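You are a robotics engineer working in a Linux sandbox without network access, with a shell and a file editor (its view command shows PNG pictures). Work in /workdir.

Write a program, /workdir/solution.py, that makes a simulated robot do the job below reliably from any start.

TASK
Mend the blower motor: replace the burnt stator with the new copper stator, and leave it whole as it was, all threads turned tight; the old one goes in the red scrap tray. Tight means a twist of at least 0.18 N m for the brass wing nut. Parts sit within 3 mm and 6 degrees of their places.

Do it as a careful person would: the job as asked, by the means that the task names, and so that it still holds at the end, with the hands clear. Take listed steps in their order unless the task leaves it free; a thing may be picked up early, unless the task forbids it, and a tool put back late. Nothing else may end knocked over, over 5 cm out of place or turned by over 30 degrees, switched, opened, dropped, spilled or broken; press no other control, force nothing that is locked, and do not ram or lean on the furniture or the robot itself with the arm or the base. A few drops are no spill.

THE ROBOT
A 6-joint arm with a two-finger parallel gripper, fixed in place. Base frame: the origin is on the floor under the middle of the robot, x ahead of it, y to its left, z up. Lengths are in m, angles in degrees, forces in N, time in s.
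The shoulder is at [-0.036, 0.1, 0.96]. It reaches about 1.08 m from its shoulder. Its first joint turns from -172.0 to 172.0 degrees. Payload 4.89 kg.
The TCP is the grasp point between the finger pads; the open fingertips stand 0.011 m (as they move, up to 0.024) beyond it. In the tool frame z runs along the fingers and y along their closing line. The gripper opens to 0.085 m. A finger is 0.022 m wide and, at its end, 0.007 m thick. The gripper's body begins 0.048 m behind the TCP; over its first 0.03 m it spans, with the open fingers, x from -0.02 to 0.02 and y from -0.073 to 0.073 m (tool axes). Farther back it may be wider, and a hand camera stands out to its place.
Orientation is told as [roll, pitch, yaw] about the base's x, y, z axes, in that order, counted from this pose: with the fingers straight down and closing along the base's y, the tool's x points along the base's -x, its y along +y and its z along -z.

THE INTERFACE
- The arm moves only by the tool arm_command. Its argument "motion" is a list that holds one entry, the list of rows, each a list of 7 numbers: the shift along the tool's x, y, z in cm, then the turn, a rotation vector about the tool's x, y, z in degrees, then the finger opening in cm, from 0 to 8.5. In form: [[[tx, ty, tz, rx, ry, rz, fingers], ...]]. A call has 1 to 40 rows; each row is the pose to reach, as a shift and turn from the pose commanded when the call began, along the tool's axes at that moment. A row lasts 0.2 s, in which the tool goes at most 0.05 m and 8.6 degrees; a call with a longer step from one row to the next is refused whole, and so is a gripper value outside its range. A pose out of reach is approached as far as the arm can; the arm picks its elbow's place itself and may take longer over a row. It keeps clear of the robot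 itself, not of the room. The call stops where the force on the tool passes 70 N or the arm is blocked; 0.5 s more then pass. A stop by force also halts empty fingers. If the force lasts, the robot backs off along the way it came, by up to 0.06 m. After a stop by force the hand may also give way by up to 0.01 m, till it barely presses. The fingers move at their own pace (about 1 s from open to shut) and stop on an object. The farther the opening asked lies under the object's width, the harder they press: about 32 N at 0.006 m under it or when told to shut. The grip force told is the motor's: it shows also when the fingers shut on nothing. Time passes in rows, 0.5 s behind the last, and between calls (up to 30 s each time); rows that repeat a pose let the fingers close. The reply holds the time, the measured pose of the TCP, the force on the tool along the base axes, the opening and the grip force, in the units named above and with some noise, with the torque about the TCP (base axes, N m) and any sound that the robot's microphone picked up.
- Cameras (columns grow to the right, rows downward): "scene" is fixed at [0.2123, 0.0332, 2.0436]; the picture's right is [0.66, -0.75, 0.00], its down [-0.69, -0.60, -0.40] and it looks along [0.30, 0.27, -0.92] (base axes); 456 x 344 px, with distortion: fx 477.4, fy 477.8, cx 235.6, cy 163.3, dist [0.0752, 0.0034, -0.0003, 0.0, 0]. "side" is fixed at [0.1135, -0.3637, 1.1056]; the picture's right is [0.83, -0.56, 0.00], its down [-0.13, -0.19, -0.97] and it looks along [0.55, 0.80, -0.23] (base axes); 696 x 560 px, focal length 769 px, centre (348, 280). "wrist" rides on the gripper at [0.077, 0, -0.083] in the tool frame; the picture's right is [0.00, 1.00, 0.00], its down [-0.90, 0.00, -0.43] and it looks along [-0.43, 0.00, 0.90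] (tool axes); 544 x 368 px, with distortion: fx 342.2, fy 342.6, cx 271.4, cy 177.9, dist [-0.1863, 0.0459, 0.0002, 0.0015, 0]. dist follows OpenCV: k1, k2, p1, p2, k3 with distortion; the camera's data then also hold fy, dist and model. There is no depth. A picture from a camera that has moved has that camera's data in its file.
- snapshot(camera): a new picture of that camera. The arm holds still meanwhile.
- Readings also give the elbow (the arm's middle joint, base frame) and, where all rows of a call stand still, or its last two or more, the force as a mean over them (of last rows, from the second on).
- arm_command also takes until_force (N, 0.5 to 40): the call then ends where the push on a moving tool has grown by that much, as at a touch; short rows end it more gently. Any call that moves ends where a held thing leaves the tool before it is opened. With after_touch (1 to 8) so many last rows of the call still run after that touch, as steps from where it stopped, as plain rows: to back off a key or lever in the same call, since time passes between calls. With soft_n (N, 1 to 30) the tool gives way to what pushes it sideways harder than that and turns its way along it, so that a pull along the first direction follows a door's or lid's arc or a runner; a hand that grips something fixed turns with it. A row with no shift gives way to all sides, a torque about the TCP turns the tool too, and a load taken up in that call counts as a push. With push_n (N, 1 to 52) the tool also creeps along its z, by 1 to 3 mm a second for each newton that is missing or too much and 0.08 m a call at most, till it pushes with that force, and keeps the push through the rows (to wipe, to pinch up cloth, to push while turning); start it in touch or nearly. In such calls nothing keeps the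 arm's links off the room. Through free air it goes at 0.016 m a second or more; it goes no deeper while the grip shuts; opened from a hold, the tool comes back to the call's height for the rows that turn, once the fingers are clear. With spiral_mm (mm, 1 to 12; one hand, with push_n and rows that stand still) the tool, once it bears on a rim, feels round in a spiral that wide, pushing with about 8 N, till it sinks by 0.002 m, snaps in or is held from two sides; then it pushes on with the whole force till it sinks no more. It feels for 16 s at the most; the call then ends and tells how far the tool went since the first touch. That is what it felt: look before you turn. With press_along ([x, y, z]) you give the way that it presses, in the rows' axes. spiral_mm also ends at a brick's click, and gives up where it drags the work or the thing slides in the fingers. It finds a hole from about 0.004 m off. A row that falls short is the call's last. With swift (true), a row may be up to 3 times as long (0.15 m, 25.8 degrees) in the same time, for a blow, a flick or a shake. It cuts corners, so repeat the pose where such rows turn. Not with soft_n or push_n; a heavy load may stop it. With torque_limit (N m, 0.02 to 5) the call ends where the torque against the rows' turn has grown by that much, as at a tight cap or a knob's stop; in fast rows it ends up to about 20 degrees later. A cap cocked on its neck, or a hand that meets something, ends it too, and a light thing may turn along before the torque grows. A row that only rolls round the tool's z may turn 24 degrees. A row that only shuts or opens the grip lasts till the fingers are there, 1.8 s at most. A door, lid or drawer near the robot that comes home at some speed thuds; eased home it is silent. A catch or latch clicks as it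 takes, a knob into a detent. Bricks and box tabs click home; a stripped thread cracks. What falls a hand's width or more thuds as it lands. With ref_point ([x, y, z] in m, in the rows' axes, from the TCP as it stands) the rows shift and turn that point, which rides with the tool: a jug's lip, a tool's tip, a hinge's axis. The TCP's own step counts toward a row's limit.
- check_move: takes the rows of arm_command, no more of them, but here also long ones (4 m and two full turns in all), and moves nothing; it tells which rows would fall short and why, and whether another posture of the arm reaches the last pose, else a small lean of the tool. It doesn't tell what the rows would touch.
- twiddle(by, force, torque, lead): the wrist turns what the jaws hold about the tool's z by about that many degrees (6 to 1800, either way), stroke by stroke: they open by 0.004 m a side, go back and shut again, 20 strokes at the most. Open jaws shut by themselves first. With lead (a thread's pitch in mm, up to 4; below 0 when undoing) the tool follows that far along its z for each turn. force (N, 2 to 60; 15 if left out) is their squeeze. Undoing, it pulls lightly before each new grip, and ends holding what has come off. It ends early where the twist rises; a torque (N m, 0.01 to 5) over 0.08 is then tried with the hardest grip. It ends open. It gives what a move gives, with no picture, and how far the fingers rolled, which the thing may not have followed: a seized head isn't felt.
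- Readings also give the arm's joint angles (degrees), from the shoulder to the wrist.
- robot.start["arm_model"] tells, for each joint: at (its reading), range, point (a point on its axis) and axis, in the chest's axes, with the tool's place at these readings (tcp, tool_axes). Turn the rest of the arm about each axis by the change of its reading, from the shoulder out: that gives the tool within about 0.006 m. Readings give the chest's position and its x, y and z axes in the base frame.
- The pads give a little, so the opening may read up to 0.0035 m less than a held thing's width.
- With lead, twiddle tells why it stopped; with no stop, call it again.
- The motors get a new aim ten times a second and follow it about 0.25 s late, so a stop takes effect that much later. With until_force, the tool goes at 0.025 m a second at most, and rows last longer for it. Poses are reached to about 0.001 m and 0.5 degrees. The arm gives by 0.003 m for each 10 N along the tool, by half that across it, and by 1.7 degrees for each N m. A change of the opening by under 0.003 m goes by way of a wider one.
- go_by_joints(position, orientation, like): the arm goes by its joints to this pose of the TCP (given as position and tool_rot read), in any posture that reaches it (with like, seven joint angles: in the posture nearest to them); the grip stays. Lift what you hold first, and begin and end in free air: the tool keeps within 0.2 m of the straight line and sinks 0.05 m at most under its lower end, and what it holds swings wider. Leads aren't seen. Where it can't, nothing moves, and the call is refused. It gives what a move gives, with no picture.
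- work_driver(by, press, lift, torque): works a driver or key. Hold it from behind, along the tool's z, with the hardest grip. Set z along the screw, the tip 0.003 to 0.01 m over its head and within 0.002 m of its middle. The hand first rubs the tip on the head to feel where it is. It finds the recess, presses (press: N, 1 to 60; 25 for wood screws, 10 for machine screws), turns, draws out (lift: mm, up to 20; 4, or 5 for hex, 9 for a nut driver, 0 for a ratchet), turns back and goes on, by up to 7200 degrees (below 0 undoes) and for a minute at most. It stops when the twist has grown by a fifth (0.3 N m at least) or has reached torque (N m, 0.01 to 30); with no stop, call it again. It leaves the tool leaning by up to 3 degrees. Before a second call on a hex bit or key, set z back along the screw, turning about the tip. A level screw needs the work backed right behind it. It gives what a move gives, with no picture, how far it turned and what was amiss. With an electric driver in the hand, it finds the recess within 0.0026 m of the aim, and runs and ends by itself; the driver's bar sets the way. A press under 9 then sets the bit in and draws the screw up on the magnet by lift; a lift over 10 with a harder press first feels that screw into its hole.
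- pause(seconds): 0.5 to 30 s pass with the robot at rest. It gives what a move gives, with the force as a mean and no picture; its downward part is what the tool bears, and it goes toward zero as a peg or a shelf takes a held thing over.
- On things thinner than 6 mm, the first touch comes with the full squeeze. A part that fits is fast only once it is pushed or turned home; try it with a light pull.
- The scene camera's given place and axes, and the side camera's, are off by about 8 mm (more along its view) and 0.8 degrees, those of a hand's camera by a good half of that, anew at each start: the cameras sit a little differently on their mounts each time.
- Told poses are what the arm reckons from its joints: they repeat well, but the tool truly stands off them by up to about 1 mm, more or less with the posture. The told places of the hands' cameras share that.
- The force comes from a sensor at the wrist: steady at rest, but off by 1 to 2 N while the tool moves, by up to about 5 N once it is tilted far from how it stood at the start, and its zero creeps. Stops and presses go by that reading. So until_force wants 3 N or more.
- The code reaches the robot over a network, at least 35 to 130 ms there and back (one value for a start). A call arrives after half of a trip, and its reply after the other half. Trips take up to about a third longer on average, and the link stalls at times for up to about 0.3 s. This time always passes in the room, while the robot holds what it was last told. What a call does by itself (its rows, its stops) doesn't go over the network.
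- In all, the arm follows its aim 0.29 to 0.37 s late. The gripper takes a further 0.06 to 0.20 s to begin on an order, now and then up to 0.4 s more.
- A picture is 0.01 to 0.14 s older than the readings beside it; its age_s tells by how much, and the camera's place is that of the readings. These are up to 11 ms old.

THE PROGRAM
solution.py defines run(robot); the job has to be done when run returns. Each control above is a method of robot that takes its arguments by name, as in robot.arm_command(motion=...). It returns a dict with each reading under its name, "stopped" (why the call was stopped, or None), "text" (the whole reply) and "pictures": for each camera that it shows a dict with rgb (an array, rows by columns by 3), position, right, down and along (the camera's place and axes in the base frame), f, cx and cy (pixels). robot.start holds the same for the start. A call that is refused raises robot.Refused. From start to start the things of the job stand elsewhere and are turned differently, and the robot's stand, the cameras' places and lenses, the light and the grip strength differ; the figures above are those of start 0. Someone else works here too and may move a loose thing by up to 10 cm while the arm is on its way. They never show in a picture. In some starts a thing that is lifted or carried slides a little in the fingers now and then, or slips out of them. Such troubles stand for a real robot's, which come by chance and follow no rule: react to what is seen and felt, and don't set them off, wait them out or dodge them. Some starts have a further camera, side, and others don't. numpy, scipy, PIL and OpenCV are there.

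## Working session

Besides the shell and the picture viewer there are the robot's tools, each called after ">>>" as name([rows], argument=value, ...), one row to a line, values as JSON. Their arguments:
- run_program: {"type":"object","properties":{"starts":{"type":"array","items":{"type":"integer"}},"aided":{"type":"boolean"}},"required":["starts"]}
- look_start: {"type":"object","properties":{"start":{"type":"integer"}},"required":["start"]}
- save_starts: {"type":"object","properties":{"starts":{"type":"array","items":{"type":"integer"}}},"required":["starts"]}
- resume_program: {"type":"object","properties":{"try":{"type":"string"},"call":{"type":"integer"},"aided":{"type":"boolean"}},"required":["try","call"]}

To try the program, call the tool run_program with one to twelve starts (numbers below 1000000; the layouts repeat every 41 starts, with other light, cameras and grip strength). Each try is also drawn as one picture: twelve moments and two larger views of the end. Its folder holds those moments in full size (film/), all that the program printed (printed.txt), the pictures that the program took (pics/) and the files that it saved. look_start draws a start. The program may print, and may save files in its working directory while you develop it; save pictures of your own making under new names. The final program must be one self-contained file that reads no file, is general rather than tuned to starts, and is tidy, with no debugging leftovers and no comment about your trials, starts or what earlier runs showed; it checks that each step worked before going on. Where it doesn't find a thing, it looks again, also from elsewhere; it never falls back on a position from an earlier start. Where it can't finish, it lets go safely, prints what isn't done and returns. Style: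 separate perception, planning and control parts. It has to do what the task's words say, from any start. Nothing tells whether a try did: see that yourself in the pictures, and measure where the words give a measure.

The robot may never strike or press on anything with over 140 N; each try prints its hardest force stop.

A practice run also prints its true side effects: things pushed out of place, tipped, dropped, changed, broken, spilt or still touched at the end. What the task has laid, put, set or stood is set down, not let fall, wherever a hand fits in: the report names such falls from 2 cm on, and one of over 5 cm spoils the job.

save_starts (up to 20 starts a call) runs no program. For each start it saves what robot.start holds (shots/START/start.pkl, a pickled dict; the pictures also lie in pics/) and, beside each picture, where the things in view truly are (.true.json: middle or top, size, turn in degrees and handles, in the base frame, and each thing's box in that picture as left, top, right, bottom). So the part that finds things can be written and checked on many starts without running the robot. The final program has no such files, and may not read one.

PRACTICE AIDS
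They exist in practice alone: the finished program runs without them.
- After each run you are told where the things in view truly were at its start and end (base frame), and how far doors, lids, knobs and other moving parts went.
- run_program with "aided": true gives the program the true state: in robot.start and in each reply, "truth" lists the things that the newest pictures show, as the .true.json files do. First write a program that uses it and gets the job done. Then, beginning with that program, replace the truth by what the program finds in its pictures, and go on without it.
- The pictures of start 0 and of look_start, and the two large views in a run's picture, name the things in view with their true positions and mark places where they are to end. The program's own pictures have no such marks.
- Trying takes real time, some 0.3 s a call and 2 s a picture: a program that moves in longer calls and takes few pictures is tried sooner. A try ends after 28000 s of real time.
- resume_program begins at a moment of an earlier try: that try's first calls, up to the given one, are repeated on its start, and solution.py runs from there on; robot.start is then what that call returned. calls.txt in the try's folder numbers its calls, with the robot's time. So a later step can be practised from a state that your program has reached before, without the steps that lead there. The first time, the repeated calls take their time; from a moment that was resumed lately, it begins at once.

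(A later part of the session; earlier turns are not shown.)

```bash
cd /workdir; cat src/p2*
```

```text
# ======================================================================================
# Perception: cameras, colours, and the poses of things from their outlines
# ======================================================================================

def sample(image, pixels):
    """Bilinear lookup at an array of pixel positions."""
    grid = np.asarray(pixels, np.float32)
    if not grid.size:
        return np.zeros(grid.shape[:-1] + image.shape[2:], image.dtype)
    flat = grid.reshape(-1, grid.shape[-2], 2) if grid.ndim > 1 else grid[None, None]
    values = cv2.remap(image, flat, None, cv2.INTER_LINEAR)
    return values.reshape(grid.shape[:-1] + image.shape[2:])


def ramp(values, zero, one):
    return np.clip((values - zero) / (one - zero), 0, 1)


OPPONENT = np.float32([[0.4, 1.0, 0.5], [0.4, -1.0, 0.5], [0.2, 0.0, -1.0]])


class Tones:
    """How well each pixel fits each material, judged against the bench's own colour."""

    def __init__(self, rgb, usable):
        logs = np.log(rgb + 6)
        red, blue, light = logs[..., 0] - logs[..., 1], logs[..., 2] - logs[..., 1], logs[..., 1]
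        tan = (usable > 0) & (abs(red - 0.15) < 0.14) & (abs(blue + 0.36) < 0.18) & (light > 4)
        base = [np.median(c[tan]) if tan.sum() > 500 else usual
                for c, usual in ((red, 0.14), (blue, -0.34), (light, 5))]
        red, blue, light = red - base[0], blue - base[1], light - base[2]
        self.light = light
        self.bench = (ramp(abs(red - 0.02), 0.16, 0.08) * ramp(abs(blue + 0.03), 0.2, 0.12)
                      * ramp(light, -1.3, -0.9))
        self.plate = ramp(red, -0.21, -0.28) * ramp(blue, 0.25, 0.33) * ramp(light, 0.4, 0.1)
        self.steel = (ramp(red, -0.27, -0.21) * ramp(red, 0, -0.06) * ramp(blue, 0.08, 0.17)
                      * ramp(light, -0.9, -0.5))
        self.brass = ramp(blue, -0.12, -0.28) * ramp(red, 0.36, 0.26)
        self.copper = ramp(red, 0.25, 0.42) * ramp(blue, 0, -0.14)
        self.red = ramp(red, 0.35, 0.55) * ramp(blue, -0.08, 0.06)
        self.burnt = (ramp(light, -0.6, -0.95) * ramp(red, -0.27, -0.19) * ramp(red, 0.22, 0.1)
                      * ramp(blue, -0.08, 0.05))


class View:
    """A picture with its camera; `mount` corrects the camera's told place and axes."""

    def __init__(self, picture, mount=np.zeros(6), hand=None):
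        self.rgb = np.ascontiguousarray(picture["rgb"])
        self.focal = np.array([picture["f"], picture.get("fy", picture["f"])])
        self.centre = np.array([picture["cx"], picture["cy"]])
        self.distortion = np.array(picture.get("dist", np.zeros(5)), float)
        axes = np.array([picture["right"], picture["down"], picture["along"]]).T
        self.told = Pose(picture["position"], Rotation.from_matrix(axes).as_matrix())
        self.pose = self.mounted(mount)
        self.hand = hand
        self.open = np.ones(self.rgb.shape[:2], np.float32)
        self.open[[0, 1, -2, -1]] = self.open[:, [0, 1, -2, -1]] = 0
        if hand is not None:
            fingers = Body(Shape(hand.shape.solids[:6]), hand.pose)
            self.open *= 1 - cv2.dilate(self.silhouette(fingers), np.ones((5, 5)))
        self.smooth = cv2.GaussianBlur(self.rgb.astype(np.float32), (0, 0), 0.7)
        self.contrast = self.smooth @ OPPONENT
        self.tones = Tones(self.smooth, self.open)

    def mounted(self, mount):
        return self.told @ Pose(mount[:3], turn(mount[3:]))

    def project(self, points, pose=None):
        local = (pose or self.pose).local(points)
        depth = np.maximum(local[..., 2], 1e-3)
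        x, y = np.clip(local[..., 0] / depth, -1.4, 1.4), np.clip(local[..., 1] / depth, -1.4, 1.4)
        k1, k2, p1, p2, k3 = self.distortion
        r = x * x + y * y
        gain = 1 + r * (k1 + r * (k2 + r * k3))
        bent = np.stack([x * gain + 2 * p1 * x * y + p2 * (r + 2 * x * x),
                         y * gain + 2 * p2 * x * y + p1 * (r + 2 * y * y)], axis=-1)
        return bent * self.focal + self.centre

    def rays(self, pixels):
        bent = ((np.asarray(pixels, float) - self.centre) / self.focal).reshape(-1, 1, 2)
        flat = cv2.undistortPointsIter(bent, np.eye(3), self.distortion, None, None, (1, 12, 0))
        return unit(np.c_[flat[:, 0], np.ones(len(flat))]) @ self.pose.R.T

    def on_level(self, pixels, z):
        rays = self.rays(pixels)
        return self.pose.p + rays * ((z - self.pose.p[2]) / np.minimum(rays[:, 2], -1e-3))[:, None]

    def scale(self, point):
        """Pixels per metre at a point."""
        return self.focal[0] / np.linalg.norm(point - self.pose.p)

    def silhouette(self, body):
        mask = np.zeros(self.rgb.shape[:2], np.uint8)
        for solid in body.shape.solids:
            pixels = self.project(body.pose @ np.vstack([solid.corners, solid.edges[:, :3]]))
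            cv2.fillConvexPoly(mask, cv2.convexHull(np.int32(pixels * 8)), 1, shift=3)
        return mask


def depth(view, rays, bodies):
    """How far each ray goes before it meets one of the bodies."""
    nearest = np.full(len(rays), np.inf)
    for body in bodies:
        offset = body.middle - view.pose.p
        if len(rays) and (offset @ offset - (rays @ offset) ** 2).min() < body.shape.radius ** 2:
            nearest = np.minimum(nearest, body.hits(view.pose.p, rays).min(axis=0))
    return nearest


def visible_outline(view, body, others=()):
    """The body's edge points in sight (own frame), and the edges' normals in the picture."""
    outline = body.shape.outline(body.pose.local(view.pose.p))
    outline = outline[sample(view.open, view.project(body.pose @ outline[:, :3])) > 0.5]
    rays = body.pose @ outline[:, :3] - view.pose.p
    free = depth(view, unit(rays), [body, *others])
    outline = outline[free > np.linalg.norm(rays, axis=1) - 0.0005]
    points = outline[:, :3]
    along = unit(view.project(body.pose @ (points + 0.0003 * outline[:, 3:]))
                 - view.project(body.pose @ points))
    return points, np.c_[-along[:, 1], along[:, 0]]


def edge_offsets(view, pixels, normals, reach):
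    """For each outline pixel: how far along its normal the best edge lies, and its weight."""
    span = math.ceil(2 * reach) + 3
    steps = np.arange(-span, span + 1) / 2
    profile = sample(view.contrast, pixels[:, None] + normals[:, None] * steps[:, None])
    slope = np.linalg.norm(profile[:, 2:] - profile[:, :-2], axis=-1)
    slope /= profile[..., 0].mean(axis=1, keepdims=True) + 30
    left, middle, right = slope[:, :-2], slope[:, 1:-1], slope[:, 2:]
    steps = steps[2:-2]
    strength = middle ** 2 / (middle ** 2 + 0.05 ** 2) * ((middle >= left) & (middle > right))
    best = np.argmax(np.sqrt(middle) * strength * np.exp(-(steps / reach) ** 2), axis=1)
    pick = np.arange(len(pixels)), best
    curve = np.minimum(left[pick] - 2 * middle[pick] + right[pick], -1e-6)
    return steps[best] + np.clip((left[pick] - right[pick]) / curve / 4, -0.5, 0.5), strength[pick]


def slack(across, up, tilt, yaw):
    """The expected errors of a pose: three shifts and three turns."""
    return np.array([across, across, up, tilt, tilt, yaw])


MOUNT_SLACK = slack(0.005, 0.008, 0.5, 0.5)


def align(views, body, errors, others=(), reach=0.003, mount=None, axes=np.eye(3)):
    """Moves a body, within its expected errors, until its outline lies on the pictures' edges.

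    With `mount`, the camera's mounting is fitted too.
    Returns the pose, the share of the outline that found an edge, and the mounting.
    """
    scales = np.r_[errors, [] if mount is None else MOUNT_SLACK]
    state = np.zeros(len(scales))

    def unpack(values):
        values = values * scales
        pose = body.moved(axes @ values[:3], axes @ values[3:6])
        return pose, None if mount is None else mount + values[6:]

    def pixels_at(values, outlines):
        pose, fitted = unpack(values)
        return [view.project(pose @ points, None if fitted is None else view.mounted(fitted))
                for view, (points, _) in zip(views, outlines)]

    share, fewest = 0.0, 0.2 * len(views) * len(body.shape.outline(np.zeros(3)))
    for stage, fraction in enumerate((1, 0.7, 0.5, 0.3, 0.2, 0.1)):
        pose, fitted = unpack(state)
        if fitted is not None:
            for view in views:
                view.pose = view.mounted(fitted)
        if stage % 2 == 0:
            outlines = [visible_outline(view, Body(body.shape, pose), others) for view in views]
        normals = np.vstack([normal for _, normal in outlines])
        if len(normals) < 12:
            return pose, 0.0, fitted
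        pixels = pixels_at(state, outlines)
        reaches = [max(1.5, fraction * reach * view.scale(pose.p)) for view in views]
        found = [edge_offsets(view, at, outline[1], limit)
                 for view, at, outline, limit in zip(views, pixels, outlines, reaches) if len(at)]
        offsets, weights = (np.concatenate(part) for part in zip(*found))
        nudged = [np.vstack(pixels_at(state + 0.01 * way, outlines)) for way in np.eye(len(state))]
        slopes = np.sum((nudged - np.vstack(pixels)) * normals, axis=-1).T / 0.01
        change = np.zeros(len(state))
        for _ in range(4):
            misses = offsets - slopes @ change
            trust = 0.25 * weights / (1 + (misses / (0.4 * np.mean(reaches))) ** 2)
            change = np.linalg.solve((slopes.T * trust) @ slopes + np.eye(len(state)),
                                     (slopes.T * trust) @ offsets - state)
        state = state + change
        on_edge = abs(offsets - slopes @ change) < 1
        share = float(weights @ on_edge / max(len(weights), fewest))
    pose, fitted = unpack(state)
    return pose, share, fitted


def level_grid(centre, half, cell):
    steps = np.arange(-half, half + cell / 2, cell)
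    xs, ys = np.meshgrid(centre[0] + steps, centre[1] + steps)
    return np.stack([xs, ys, np.full_like(xs, centre[2])], axis=-1)


def ring_mean(image, inner, outer):
    """The mean over a ring round each pixel; radii in pixels."""
    r = np.hypot(*np.mgrid[-int(outer):int(outer) + 1, -int(outer):int(outer) + 1])
    kernel = ((r >= inner) & (r <= outer)).astype(np.float32)
    return cv2.filter2D(image, -1, kernel / kernel.sum(), borderType=cv2.BORDER_CONSTANT)


def peaks(score, spacing, floor, most):
    """Rows and columns of the highest local maxima."""
    highest = cv2.dilate(score, np.ones((2 * int(spacing) + 1,) * 2))
    rows, columns = np.nonzero((score >= highest) & (score > floor))
    order = np.argsort(-score[rows, columns])[:most]
    return rows[order], columns[order]


def motor_hints(view, bench_z):
    """Places where a steel drum stands on a blue plate on the bench, likeliest first."""
    cell = 0.006
    grid = level_grid((0, 0, bench_z), 1.15, cell)
    low, high = view.project(grid), view.project(grid + NUT_SEAT * Z)
    plate = ring_mean(sample(view.tones.plate * view.open, low), 0.045 / cell, 0.08 / cell)
    steel = ring_mean(sample(view.tones.steel * view.open, high), 0, 0.038 / cell)
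    bench = ring_mean(sample(view.tones.bench * view.open, low), 0.1 / cell, 0.15 / cell)
    return grid[peaks(np.minimum(plate, 0.45) * steel * bench ** 2, 0.08 / cell, 0.015, 3)]


def vent_rings(view, centre, half):
    """Poses of a shield whose ring of vents is seen near a point, the fullest ring first."""
    cell = VENT_RADIUS / 5
    pixels = view.project(level_grid(centre, half, cell))
    light = sample(view.tones.light, pixels)
    darkness = ring_mean(light, 6.5, 8.5) - ring_mean(light, 0, 3.5)
    darkness *= ring_mean(sample(view.tones.steel * view.open, pixels), 7, 9) > 0.4
    rows, columns = peaks(darkness, 5, 0.35, 40)
    dots, rings = np.c_[columns, rows] * cell, {}
    gaps = np.linalg.norm(dots[:, None] - dots, axis=-1)
    spacing, plane = np.linalg.norm(VENTS[1] - VENTS[0]), np.c_[VENTS[:, :2], np.ones(8)]
    for b in range(len(dots)):
        for a, c in itertools.permutations(np.nonzero(abs(gaps[b] / spacing - 1) < 0.4)[0], 2):
            first, second = dots[b] - dots[a], dots[c] - dots[b]
            if not 22 < wrap(heading(second) - heading(first)) < 72:
                continue
            pairs = {0: a, 1: b, 2: c}
            for k in (3, 7, 4, 6, 5):
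                affine = np.linalg.pinv(plane[list(pairs)]) @ dots[list(pairs.values())]
                misses = np.linalg.norm(dots - plane[k] @ affine, axis=1)
                if misses.min() < 0.2 * spacing and misses.argmin() not in pairs.values():
                    pairs[k] = misses.argmin()
            if len(pairs) >= 5:
                rings[frozenset(pairs.values())] = pairs
    poses = []
    for pairs in sorted(rings.values(), key=len, reverse=True)[:4]:
        chosen = list(pairs.values())
        rays = view.rays(pixels[rows[chosen], columns[chosen]]) @ view.pose.R
        _, turns, shifts, _ = cv2.solvePnPGeneric(
            VENTS[list(pairs)] * (1, 1, 0), rays[:, :2] / rays[:, 2:], np.eye(3), None,
            flags=cv2.SOLVEPNP_IPPE)
        poses += [view.pose @ Pose(shift.ravel(), cv2.Rodrigues(vector)[0]) @ Pose(-SHIELD_FACE * Z)
                  for vector, shift in zip(turns, shifts) if np.isfinite(vector).all()]
    return poses


def find_motor(view, hint):
    """The closed motor near a hint, with its x axis to the robot's right; None if not seen."""
    rim = np.array([(x, y, PLATE_TOP) for x in np.linspace(-0.072, 0.072, 9)
                    for y in np.linspace(-0.052, 0.052, 7)])
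    best, best_share = None, 0.4
    for ring in vent_rings(view, hint + NUT_SEAT * Z, 0.15):
        origin = ring @ (SHIELD_FACE * Z) - NUT_SEAT * Z
        poses = [Pose.standing(origin, ring.yaw + 45 * k) for k in range(4)]
        blue = [sample(view.tones.plate, view.project(pose @ rim)).mean() for pose in poses]
        if ring.tilt > 15 or max(blue) < 0.25:
            continue
        body = Body(CLOSED_MOTOR, poses[np.argmax(blue)])
        pose, share, _ = align([view], body, slack(0.006, 0.01, 1, 3), reach=0.004)
        if share > best_share:
            best, best_share = pose, share
    if best is not None and best.R[:, 1] @ best.p < 0:
        best = best.turned(180 * Z)
    return best


def calibrate(sightings, height=None):
    """The motor's pose and the hand camera's mounting, from (view, motor as seen there) pairs."""
    marks = np.vstack([VENTS + SHIELD_SEAT * Z, SCREWS])
    first = Pose.standing(sightings[-1][1].p, sightings[-1][1].yaw)
    free = np.array([1, 1, height is None])
    if height is not None:
        first.p[2] = height

    def pose_of(values):
        return first.shifted(values[6:9] * free / 100).turned(values[9] * Z)

    def misses(values):
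        points = pose_of(values) @ marks
        return np.concatenate([values[:6] / 2, values[8:9] / 100] + [
            np.ravel(view.project(points, view.mounted(values[:6] * MOUNT_SLACK))
                     - view.project(seen @ marks, view.told)) for view, seen in sightings])

    values = least_squares(misses, np.zeros(10), loss="soft_l1").x
    motor, _, mount = align([view for view, _ in sightings], Body(CLOSED_MOTOR, pose_of(values)),
                            slack(0.005, 0.005 * free[2], 0, 2), reach=0.0012,
                            mount=values[:6] * MOUNT_SLACK)
    return motor, mount


def bare_bench(view):
    """Where a picture shows nothing but the bench's top."""
    light = view.tones.light
    flat = cv2.dilate(light, np.ones((3, 3))) - cv2.erode(light, np.ones((3, 3))) < 0.16
    return np.float32((view.tones.bench * view.open > 0.5) & flat)


class Patch:
    """The part of a picture round a point, sampled coarsely, for comparing with a model."""

    def __init__(self, view, kind, point, others, margin):
        self.view, self.kind = view, kind
        scale = view.scale(point) * 1.15
        self.step = max(1.0, kind.shape.radius * scale / 20)
        self.border = math.ceil(margin * scale / self.step)
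        half = math.ceil(kind.shape.radius * scale / self.step) + self.border
        offsets = np.arange(-half, half + 1) * self.step
        pixels = view.project(point) + np.stack(np.meshgrid(offsets, offsets), axis=-1)
        rays = view.rays(pixels)
        front = depth(view, rays, others).reshape(pixels.shape[:2])
        inner = slice(self.border, len(offsets) - self.border)
        self.rays = rays.reshape(*front.shape, 3)[inner, inner]
        unhidden = front > np.linalg.norm(point - view.pose.p) - 0.004
        self.seen = sample(view.open, pixels) * unhidden
        self.tone = sample(getattr(view.tones, kind.tone), pixels) * self.seen
        self.unexplained = self.tone * np.isinf(front)

    def match(self, body):
        """The ray to the body's middle where its colour overlaps best, and that share."""
        hits = body.hits(self.view.pose.p, self.rays.reshape(-1, 3))
        whole = np.isfinite(hits.min(axis=0))
        tinted = whole & np.isin(hits.argmin(axis=0), self.kind.tinted)
        whole, model = (np.float32(mask).reshape(self.rays.shape[:2]) for mask in (whole, tinted))
        beside = cv2.dilate(whole, np.ones((9, 9))) - model
        shared, area, excess = (
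            cv2.matchTemplate(np.float32(image), mask, cv2.TM_CCORR)
            for image, mask in ((self.tone, model), (self.seen, model), (self.unexplained, beside)))
        overlap = shared / (np.maximum(area, 0.5 * model.sum()) + excess + 1)
        row, column = np.unravel_index(overlap.argmax(), overlap.shape)
        pixel = self.view.project(body.middle) + (np.array([column, row]) - self.border) * self.step
        return self.view.rays(pixel)[0], float(overlap.max())


@dataclass
class Sighting:
    """A fitted pose, with the shares of the thing's colour and outline that were found there."""
    pose: Pose
    overlap: float
    edges: float

    @property
    def score(self):
        return self.overlap + self.edges + 0.08 * (self.pose.tilt < 0.1)

    def fits(self, kind):
        return (self.overlap > 0.35 and self.edges > kind.least_edges
                and self.overlap + self.edges > 0.85)


SCORE, FIRST = attrgetter("score"), itemgetter(0)


def judge(views, kind, pose, others, errors, reach=0.002, axes=np.eye(3)):
    """Fits a pose to the pictures' edges and tells how well it agrees."""
    pose, edges, _ = align(views, Body(kind.shape, pose), errors, others, reach, axes=axes)
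    body = Body(kind.shape, pose)
    overlaps = [Patch(view, kind, body.middle, others, 0).match(body)[1] for view in views]
    return Sighting(pose, float(np.mean(overlaps)), edges)


def has_moved(view, kind, body, others):
    """Whether a picture shows a thing's colour elsewhere than expected, or not at all."""
    radius = kind.shape.radius
    (_, here), (ray, best) = (Patch(view, kind, body.middle, others, margin).match(body)
                              for margin in (0, 0.6 * radius))
    miss = np.linalg.norm(np.cross(ray, body.middle - view.pose.p))
    return here < 0.25 or (best > here + 0.08 and miss > 0.002 + 0.1 * radius)


def crossing(views, rays, height):
    """The point nearest to a ray from each view (for one view: at a height), and the worst miss."""
    across = [np.eye(3) - np.outer(ray, ray) for ray in rays]
    pull = 1e-4 * np.outer(Z, Z)
    eyes = sum(a @ view.pose.p for a, view in zip(across, views))
    point = np.linalg.solve(sum(across) + pull, eyes + height * pull @ Z)
    return point, max(np.linalg.norm(a @ (point - view.pose.p)) for a, view in zip(across, views))


def rough_poses(views, kind, point, others):
    """For each way that a thing may lie near a point: how well its colour matches, and its pose."""
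    shape = kind.shape
    patches = [Patch(view, kind, point, others, 0.6 * shape.radius) for view in views]

    def matched(R):
        body = Body(shape, Pose(point - R @ shape.middle, R))
        rays, overlaps = zip(*(patch.match(body) for patch in patches))
        middle, miss = crossing(views, rays, 2 * point[2] - body.bottom - shape.middle[2])
        return np.mean(overlaps) - miss / shape.radius, body.pose.shifted(middle - point)

    for tilt in (0, *kind.tilts):
        flat = tilt in (0, 180)
        for spin in (0,) if flat else kind.spins:
            attitude = turn(tilt * X) @ turn(spin * Z)
            yaws = np.arange(0, (kind.period or 1) if flat else 360, 15)
            overlap, pose = max((matched(turn(yaw * Z) @ attitude) for yaw in yaws), key=FIRST)
            yield overlap + flat, pose


def fine_pose(views, kind, pose, others, level):
    """Fits a rough pose; a nearly upright one is made so, and stood on the bench if near it."""
    radius = kind.shape.radius
    reach, yaw = min(0.12 * radius, 0.005), 8 * bool(kind.period)
    tilt = 6 if kind.tilts and (pose.tilt > 1 or len(views) > 1) else 0
    errors = slack(0.002, 0.001 * len(views), tilt, yaw or tilt)
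    seen = judge(views, kind, pose, others, errors, reach)
    if radius * math.radians(seen.pose.tilt) > 0.0022:
        return seen
    body = Body(kind.shape, seen.pose)
    pose = body.moved(0 * Z, swing(seen.pose.axis, Z))
    on_bench = abs(pose.p[2] - level) < 0.002 or not kind.tilts
    return judge(views, kind, pose.raised((level - pose.p[2]) * on_bench), others,
                 slack(0.001, 0 if on_bench else 0.001, 0, yaw), reach / 2)


def identify(views, kind, point, others, level, guesses=()):
    """The likeliest pose of a thing whose middle lies near a point."""
    rough = sorted(rough_poses(views, kind, point, others), key=FIRST, reverse=True)
    poses, best = [*guesses, *(pose for _, pose in rough[:3 * len(views)])], None
    for _ in range(5):
        seen = max((fine_pose(views, kind, pose, others, level) for pose in poses), key=SCORE)
        if best and seen.score < best.score + 0.01:
            break
        best, body = seen, Body(kind.shape, seen.pose)
        if len(views) < 2 or not kind.tilts or seen.edges > 0.55:
            break
        poses = [body.moved(shift * way, angle * way) for way in (X, -X, Y, -Y, Z, -Z)
                 for shift, angle in ((0.08 * kind.shape.radius, 0), (0, 12), (0, 28))]
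    return best


def colour_hints(view, kind, bench, others):
    """Pixels where a patch of the kind's colour lies over the bench."""
    level = bench.level + kind.shape.middle[2]
    cell = kind.shape.radius / 6
    grid = level_grid(np.r_[view.on_level(view.centre, level)[0, :2], level], 0.42, cell)
    pixels = view.project(grid)
    tone = sample(getattr(view.tones, kind.tone) * view.open, pixels) * bench.covers(grid)
    rays = unit(grid - view.pose.p)
    for twin in (body for body in others if body.shape is kind.shape):
        miss = np.linalg.norm(np.cross(rays, twin.middle - view.pose.p), axis=-1)
        tone *= miss > kind.shape.radius
    return pixels[peaks(ring_mean(tone, 0, 5), 5, 0.05, 3)]


def vent_sightings(view, bench, others):
    """Sightings of the shield by its ring of vents, which stands out even against other grey."""
    errors = np.array([0.002, 0.002, 0.012, 5, 5, 4])
    for height in (SHIELD_FACE, NUT_SEAT):
        for ring in vent_rings(view, view.on_level(view.centre, bench.level + height)[0], 0.3):
            if bench.admits(Body(SHIELD, ring), 0.04):
                poses = [ring.spun(yaw) for yaw in range(0, 180, 45)]
                yield max((judge([view], END_SHIELD, pose, others, errors, 0.003, view.pose.R)
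                           for pose in poses), key=SCORE)


def find(view, kind, bench, others):
    """The sightings of a kind of thing anywhere in a picture, the best first."""
    sightings = []
    if kind is END_SHIELD:
        sightings = sorted(vent_sightings(view, bench, others), key=SCORE)[-1:]
    for pixel in colour_hints(view, kind, bench, others):
        points = [view.on_level(pixel, support + kind.shape.middle[2])[0]
                  for support in bench.supports(view, pixel, others)]
        options = [identify([view], kind, point, others, bench.level) for point in points]
        sightings.append(max(options, key=SCORE))
    return sorted((seen for seen in sightings
                   if seen.overlap > 0.25 and bench.admits(Body(kind.shape, seen.pose), 0.02)),
                  key=SCORE, reverse=True)


def squared_to_coils(views, pose):
    """A copper stator's pose, spun to agree with the eight bulges in its coils' far outline."""
    band = np.array([circle(radius, 0.0345)[:, :3] for radius in np.linspace(0.028, 0.034, 24)])
    ways, wave = unit(band[0, :, :2]), 0
    for view in views:
        copper = sample(view.tones.copper, view.project(pose @ band)).mean(axis=0)
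        ripple = copper - uniform_filter1d(copper, len(ways) // 8, mode="wrap")
        far_side = np.maximum(0, -ways @ unit(pose.local(view.pose.p)[:2]))
        wave += np.sum(np.sqrt(far_side) * ripple * (ways @ (1, 1j)) ** 8)
    return pose.spun(math.degrees(np.angle(wave)) / 8)
```

```bash
cd /workdir; cat src/p1*
```

```text
"""Mends the blower motor: nuts and end shield off, stators swapped, shield on, nuts tight.

The file has five parts: shapes, perception, planning, control and the job.
Lengths are in metres, angles in degrees, forces in newtons.
"""
import itertools
import math
from contextlib import suppress
from dataclasses import dataclass, replace
from functools import lru_cache, partial
from operator import attrgetter, itemgetter

import cv2
import numpy as np
from scipy.ndimage import uniform_filter1d
from scipy.optimize import least_squares
from scipy.spatial.transform import Rotation

# ======================================================================================
# Shapes: poses, solids, and the dimensions of the motor's parts and of the hand
# ======================================================================================

X, Y, Z = np.eye(3)


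def unit(vectors):
    return vectors / np.maximum(np.linalg.norm(vectors, axis=-1, keepdims=True), 1e-12)


def apart(first, second):
    """The level distance between points."""
    return np.linalg.norm((first - second)[..., :2], axis=-1)


def wrap(angle, period=360.0):
    return (angle + period / 2) % period - period / 2


def heading(vector):
    return math.degrees(math.atan2(vector[1], vector[0]))


def towards(angle):
    return np.array([math.cos(math.radians(angle)), math.sin(math.radians(angle)), 0.0])


def turn(vector):
    """The matrix of a rotation vector given in degrees."""
    return cv2.Rodrigues(np.radians(np.asarray(vector, float)))[0]


def turn_vector(matrix):
    return Rotation.from_matrix(matrix).as_rotvec(degrees=True)


def swing(start, end):
    """The rotation vector of the shortest turn from one direction to another."""
    axis = np.cross(start, end)
    return unit(axis) * math.degrees(math.atan2(np.linalg.norm(axis), start @ end))


class Pose:
    """A place and an attitude; `pose @ x` takes points or a pose out of its frame."""

    def __init__(self, p=(0, 0, 0), R=np.eye(3)):
        self.p, self.R = np.array(p, float), np.array(R, float)

    @staticmethod
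    def standing(p, yaw):
        return Pose(p, turn(yaw * Z))

    def __matmul__(self, other):
        if isinstance(other, Pose):
            return Pose(self @ other.p, self.R @ other.R)
        return np.asarray(other) @ self.R.T + self.p

    def local(self, points):
        return (points - self.p) @ self.R

    def shifted(self, shift):
        return Pose(self.p + shift, self.R)

    def raised(self, height):
        return self.shifted(height * Z)

    def backed(self, distance):
        return self.shifted(-distance * self.axis)

    def turned(self, vector):
        return Pose(self.p, turn(vector) @ self.R)

    def spun(self, angle):
        """Turned about its own z axis."""
        return Pose(self.p, self.R @ turn(angle * Z))

    @property
    def inverse(self):
        return Pose(-self.p @ self.R, self.R.T)

    @property
    def axis(self):
        return self.R[:, 2]

    @property
    def tilt(self):
        return math.degrees(math.acos(np.clip(self.R[2, 2], -1, 1)))

    @property
    def yaw(self):
        return heading(self.R[:, 0])


def angle_between(first, second):
    return np.linalg.norm(turn_vector(first.R.T @ second.R))


def circle(radius, z, centre=(0, 0), step=0.002):
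    """Points on a level circle, with their tangents."""
    angles = np.linspace(0, 2 * np.pi, int(np.clip(2 * np.pi * radius / step, 12, 72)), False)
    cos, sin, zero = np.cos(angles), np.sin(angles), 0 * angles
    return np.c_[centre[0] + radius * cos, centre[1] + radius * sin, zero + z, -sin, cos, zero]


def segment(start, end, step=0.0015):
    """Points along a line, with their tangents."""
    count = int(np.clip(np.linalg.norm(end - start) / step, 2, 16))
    points = start + np.outer((np.arange(count) + 0.5) / count, end - start)
    return np.c_[points, np.tile(unit(end - start), (count, 1))]


class Drum:
    """An upright cylinder, hollow if it has a bore; with bevelled ends it looks shorter."""

    def __init__(self, radius, low, high, bore=0.0, centre=(0, 0), bevel=0.0):
        self.radius, self.low, self.high, self.bore = radius, low, high, bore
        self.centre = np.array(centre, float)
        self.rims = low + bevel, high - bevel
        radii = (radius, bore) if bore else (radius,)
        self.edges = np.vstack([circle(r, z, centre) for r in radii for z in self.rims])
        self.corners = np.vstack([circle(radius - bevel, z, centre) for z in (low, high)])[:, :3]

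    def distance(self, points):
        r = np.hypot(points[..., 0] - self.centre[0], points[..., 1] - self.centre[1])
        side = np.maximum(r - self.radius, self.bore - r) if self.bore else r - self.radius
        return np.maximum(side, np.maximum(self.low - points[..., 2], points[..., 2] - self.high))

    def hit(self, eye, rays):
        """How far each ray goes before it meets the solid."""
        offset = eye[:2] - self.centre
        a = rays[:, 0] ** 2 + rays[:, 1] ** 2 + 1e-12
        b = rays[:, :2] @ offset / a

        def within(radius):
            square = b * b - (offset @ offset - radius ** 2) / a
            half = np.where(square > 0, np.sqrt(abs(square)), -1.0)
            return -b - half, -b + half

        low, high = ((z - eye[2]) / (rays[:, 2] + 1e-12) for z in self.rims)
        enter, leave = within(self.radius)
        enter = np.maximum(enter, np.minimum(low, high))
        leave = np.minimum(leave, np.maximum(low, high))
        if self.bore:
            into, out = within(self.bore)
            enter = np.where((into < enter) & (enter < out), out, enter)
        return np.where((0 < enter) & (enter < leave), enter, np.inf)

    def outline(self, eye):
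        offset = eye[:2] - self.centre
        if np.linalg.norm(offset) <= self.radius:
            return self.edges
        spread = math.degrees(math.acos(self.radius / np.linalg.norm(offset)))
        feet = [np.r_[self.centre, 0] + self.radius * towards(heading(offset) + side * spread)
                for side in (-1, 1)]
        flanks = [segment(*(foot + z * Z for z in self.rims)) for foot in feet]
        return np.vstack([self.edges, *flanks])


class Slab:
    """A convex polygon in the plane of two axes, extruded along the third."""

    def __init__(self, polygon, first, second, low, high):
        normal = np.abs(np.cross(first, second))
        base = np.array(polygon) @ np.array([first, second])
        following = np.roll(base, -1, axis=0)
        self.corners = np.vstack([base + low * normal, base + high * normal])
        outward = unit(np.cross(following - base, normal))
        outward *= np.sign(np.sum(outward * (base - base.mean(axis=0)), axis=1))[:, None]
        self.normals = np.vstack([outward, -normal, normal])
        self.offsets = np.r_[np.sum(outward * base, axis=1), -low, high]
        self.edges = np.vstack(
            [segment(a + level * normal, b + level * normal)
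             for a, b in zip(base, following) for level in (low, high)]
            + [segment(a + low * normal, a + high * normal) for a in base])

    def distance(self, points):
        return (points @ self.normals.T - self.offsets).max(axis=-1)

    def hit(self, eye, rays):
        slopes = self.normals @ rays.T + 1e-12
        lengths = (self.offsets - self.normals @ eye)[:, None] / slopes
        enter = np.where(slopes < 0, lengths, -np.inf).max(axis=0)
        leave = np.where(slopes > 0, lengths, np.inf).min(axis=0)
        return np.where((0 < enter) & (enter < leave), enter, np.inf)

    def outline(self, _eye):
        return self.edges


def box(xs, ys, zs):
    return Slab([(xs[0], ys[0]), (xs[1], ys[0]), (xs[1], ys[1]), (xs[0], ys[1])], X, Y, *zs)


class Shape:
    """Solids in one frame; if it has marks, these are the lines it is recognised by."""

    def __init__(self, solids, marks=()):
        self.solids, self.marks = list(solids), list(marks)
        self.corners = np.vstack([solid.corners for solid in self.solids])
        self.middle = (self.corners.min(axis=0) + self.corners.max(axis=0)) / 2
        self.radius = np.linalg.norm(self.corners - self.middle, axis=1).max()

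    def distance(self, points):
        return np.min([solid.distance(points) for solid in self.solids], axis=0)

    def outline(self, eye):
        return np.vstack(self.marks or [solid.outline(eye) for solid in self.solids])


@dataclass
class Body:
    """A shape at a pose."""
    shape: Shape
    pose: Pose

    @property
    def middle(self):
        return self.pose @ self.shape.middle

    @property
    def corners(self):
        return self.pose @ self.shape.corners

    @property
    def bottom(self):
        return self.corners[:, 2].min()

    @property
    def top(self):
        return self.corners[:, 2].max()

    def distance(self, points):
        return self.shape.distance(self.pose.local(points))

    def moved(self, shift, vector):
        """Its pose after a shift and a turn about its middle."""
        pose = self.pose.turned(vector)
        return pose.shifted(self.middle + shift - pose @ self.shape.middle)

    def hits(self, eye, rays):
        """How far each ray goes before it meets each of the solids."""
        eye, rays = self.pose.local(eye), rays @ self.pose.R
        return np.array([solid.hit(eye, rays) for solid in self.shape.solids])


# The motor's frame has its origin on the bench under the shaft, and x along the two studs.
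PLATE_TOP = 0.008
HOUSING_TOP = 0.0595
STATOR_SEAT = 0.043
SHIELD_SEAT = 0.067
NUT_SEAT = 0.094
STUD_TOP = 0.106
SHAFT_TOP = 0.134
STUD_SPACING = 0.047
THREAD_LENGTH = 0.0048
THREAD_PITCH = 0.0008
SIDES = (1, -1)

# The frame of a loose part has its origin in the middle of its underside.
NUT_HUB = 0.009
WING_ENDS = np.array([(side * 0.015, 0, 0.015) for side in SIDES])
WING_THICKNESS = 0.0032
SHIELD_WIDTH = 0.0804
LUG = 0.009
LUG_UNDERSIDE = 0.021
SHIELD_FACE = 0.027
SHIELD_HEIGHT = 0.039
BOSS_WIDTH = 0.022
VENT_RADIUS = 0.004
VENTS = np.array([0.025 * towards(22.5 + 45 * k) + SHIELD_FACE * Z for k in range(8)])
CORE_TOP = 0.030
CORE_WIDTH = 0.073
COIL_WIDTH = 0.062
STATOR_HEIGHT = 0.038
TRAY_HALF = 0.0625
TRAY_FLOOR = 0.004
TRAY_RIM = 0.028


def lug_marks(side, z):
    """The hole and the two long edges of one of the shield's lugs."""
    edges = [segment(*np.array([(side * 0.041, y, z), (side * 0.053, y, z)])) for y in (-LUG, LUG)]
    return [circle(0.003, z, (side * STUD_SPACING, 0)), *edges]


WING = [(0.005, 0.001), (0.0128, 0.0048), (0.015, 0.015), (0.0105, 0.017), (0.005, 0.008)]
NUT = Shape([Drum(0.0065, 0, NUT_HUB, bore=0.0027)]
            + [Slab(WING, side * X, Z, -WING_THICKNESS / 2, WING_THICKNESS / 2) for side in SIDES])
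SHIELD = Shape([Drum(SHIELD_WIDTH / 2, 0, LUG_UNDERSIDE, bore=0.037),
                Drum(SHIELD_WIDTH / 2, LUG_UNDERSIDE, SHIELD_FACE),
                Drum(BOSS_WIDTH / 2, 0.017, SHIELD_HEIGHT),
                box((-0.057, 0.057), (-LUG, LUG), (LUG_UNDERSIDE, SHIELD_FACE))],
               [circle(VENT_RADIUS, SHIELD_FACE, vent, 0.001) for vent in VENTS]
               + [circle(SHIELD_WIDTH / 2, z) for z in (0, SHIELD_FACE)] + [circle(0.0325, 0.008)]
               + [circle(BOSS_WIDTH / 2, z) for z in (0.017, SHIELD_HEIGHT)]
               + [mark for side in SIDES for z in (LUG_UNDERSIDE, SHIELD_FACE)
                  for mark in lug_marks(side, z)])
STATOR = Shape([Drum(CORE_WIDTH / 2, STATOR_HEIGHT - CORE_TOP, CORE_TOP, bore=0.022, bevel=0.001),
                Drum(COIL_WIDTH / 2, 0, STATOR_HEIGHT, bore=0.024, bevel=0.0035)])
TRAY = Shape([box((-TRAY_HALF, TRAY_HALF), (-TRAY_HALF, TRAY_HALF), (0, TRAY_FLOOR))]
             + [Slab([(0.06, -TRAY_HALF), (TRAY_HALF, -TRAY_HALF), (TRAY_HALF, TRAY_HALF),
                      (0.06, TRAY_HALF)], side * a, b, 0, TRAY_RIM)
                for side in SIDES for a, b in ((X, Y), (Y, X))],
             [segment(*(side * half * a + end * 0.052 * b + TRAY_RIM * Z for end in SIDES))
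              for side in SIDES for a, b in ((X, Y), (Y, X)) for half in (0.06, TRAY_HALF)])
SCREWS = np.array([(0.07 * a, 0.05 * b, 0.0092) for a in SIDES for b in SIDES])
BASE = Shape([box((-0.0805, 0.0805), (-0.0605, 0.0605), (0, PLATE_TOP)),
              Drum(0.044, PLATE_TOP, 0.028), Drum(0.0402, 0.028, HOUSING_TOP),
              Drum(0.0215, HOUSING_TOP, 0.072), Drum(0.0075, 0.072, 0.083),
              Drum(0.004, 0.072, SHAFT_TOP), box((-0.055, 0.055), (-0.008, 0.008), (0.032, 0.042))]
             + [Drum(0.0025, 0.042, STUD_TOP, centre=(side * STUD_SPACING, 0)) for side in SIDES],
             [circle(0.0042, screw[2], screw, 0.001) for screw in SCREWS])
CLOSED_MOTOR = Shape(
    BASE.solids + [Drum(0.0402, HOUSING_TOP, NUT_SEAT), Drum(0.0115, NUT_SEAT, 0.1065)]
    + [box((side * 0.032, side * 0.062), (-0.008, 0.008), (0.088, 0.111)) for side in SIDES],
    BASE.marks + [circle(VENT_RADIUS, NUT_SEAT, vent, 0.001) for vent in VENTS]
    + [circle(0.0402, NUT_SEAT)])


@dataclass(frozen=True)
class Kind:
    """How a loose thing looks and how it may lie.

    The solids numbered in `tinted` have the colour `tone`. The thing looks the same after a turn
    by `period` (0: after any turn), and a good fit finds `least_edges` of its outline. Fallen
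    over, it is looked for at each of the `tilts`, spun about its own axis by each of the `spins`.
    """
    shape: Shape
    tone: str
    tinted: tuple
    period: float
    least_edges: float
    tilts: tuple = ()
    spins: tuple = (0,)


WING_NUT = Kind(NUT, "brass", (0, 1, 2), 180, 0.35, (30, 60, 90, 121, 150, 180), (0, 90))
END_SHIELD = Kind(SHIELD, "steel", (0, 1, 2, 3), 180, 0.42, (20, 45, 70, 90, 120, 155, 180),
                  (0, 45, 90, 135))
NEW_STATOR = Kind(STATOR, "copper", (1,), 0, 0.3, (12, 25, 45, 70, 90))
OLD_STATOR = Kind(STATOR, "burnt", (0, 1), 0, 0.25, (12, 25, 45, 70, 90))
SCRAP_TRAY = Kind(TRAY, "red", (0, 1, 2, 3, 4), 90, 0.3)
NUTS = {"right nut": 1, "left nut": -1}
KINDS = {"right nut": WING_NUT, "left nut": WING_NUT, "end shield": END_SHIELD,
         "old stator": OLD_STATOR, "new stator": NEW_STATOR, "tray": SCRAP_TRAY}

FINGER_HALF = 0.011
PALM = 0.048
WIDEST = 0.085


def fingertip(opening):
    """How far the fingertips stand beyond the TCP: they swing forward as they close."""
    return math.sqrt(0.0575 ** 2 - (0.037 - (WIDEST - opening) / 2) ** 2) - 0.033


@lru_cache(maxsize=None)
def hand_shape(opening):
    """Fingers, linkage, body and camera, in the tool frame."""
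    inner, tip = opening / 2, fingertip(opening)
    pad = [(inner, tip), (inner + 0.007, tip), (inner + 0.008, tip - 0.038), (inner, tip - 0.038)]
    back = [(inner + 0.007, tip - 0.012), (inner + 0.014, tip - 0.018),
            (inner + 0.018, tip - 0.04), (inner + 0.007, tip - 0.04)]
    link = [(inner + 0.002, tip - 0.038), (inner + 0.026, tip - 0.038),
            (0.064 + opening / 9, -0.066), (0.06, -0.095), (0.008, -0.095), (0.008, -0.075)]
    solids = [Slab(polygon, side * Y, Z, -half, half) for side in SIDES
              for polygon, half in ((pad, FINGER_HALF), (back, FINGER_HALF), (link, 0.02))]
    return Shape(solids + [box((-0.02, 0.02), (-0.03, 0.03), (-0.08, -PALM)),
                           Drum(0.042, -0.2, -0.075),
                           box((-0.062, -0.03), (-0.02, 0.02), (-0.115, -0.075)),
                           box((0.04, 0.105), (-0.024, 0.024), (-0.12, -0.09)),
                           box((0.06, 0.1), (-0.024, 0.024), (-0.1, -0.074))])
```

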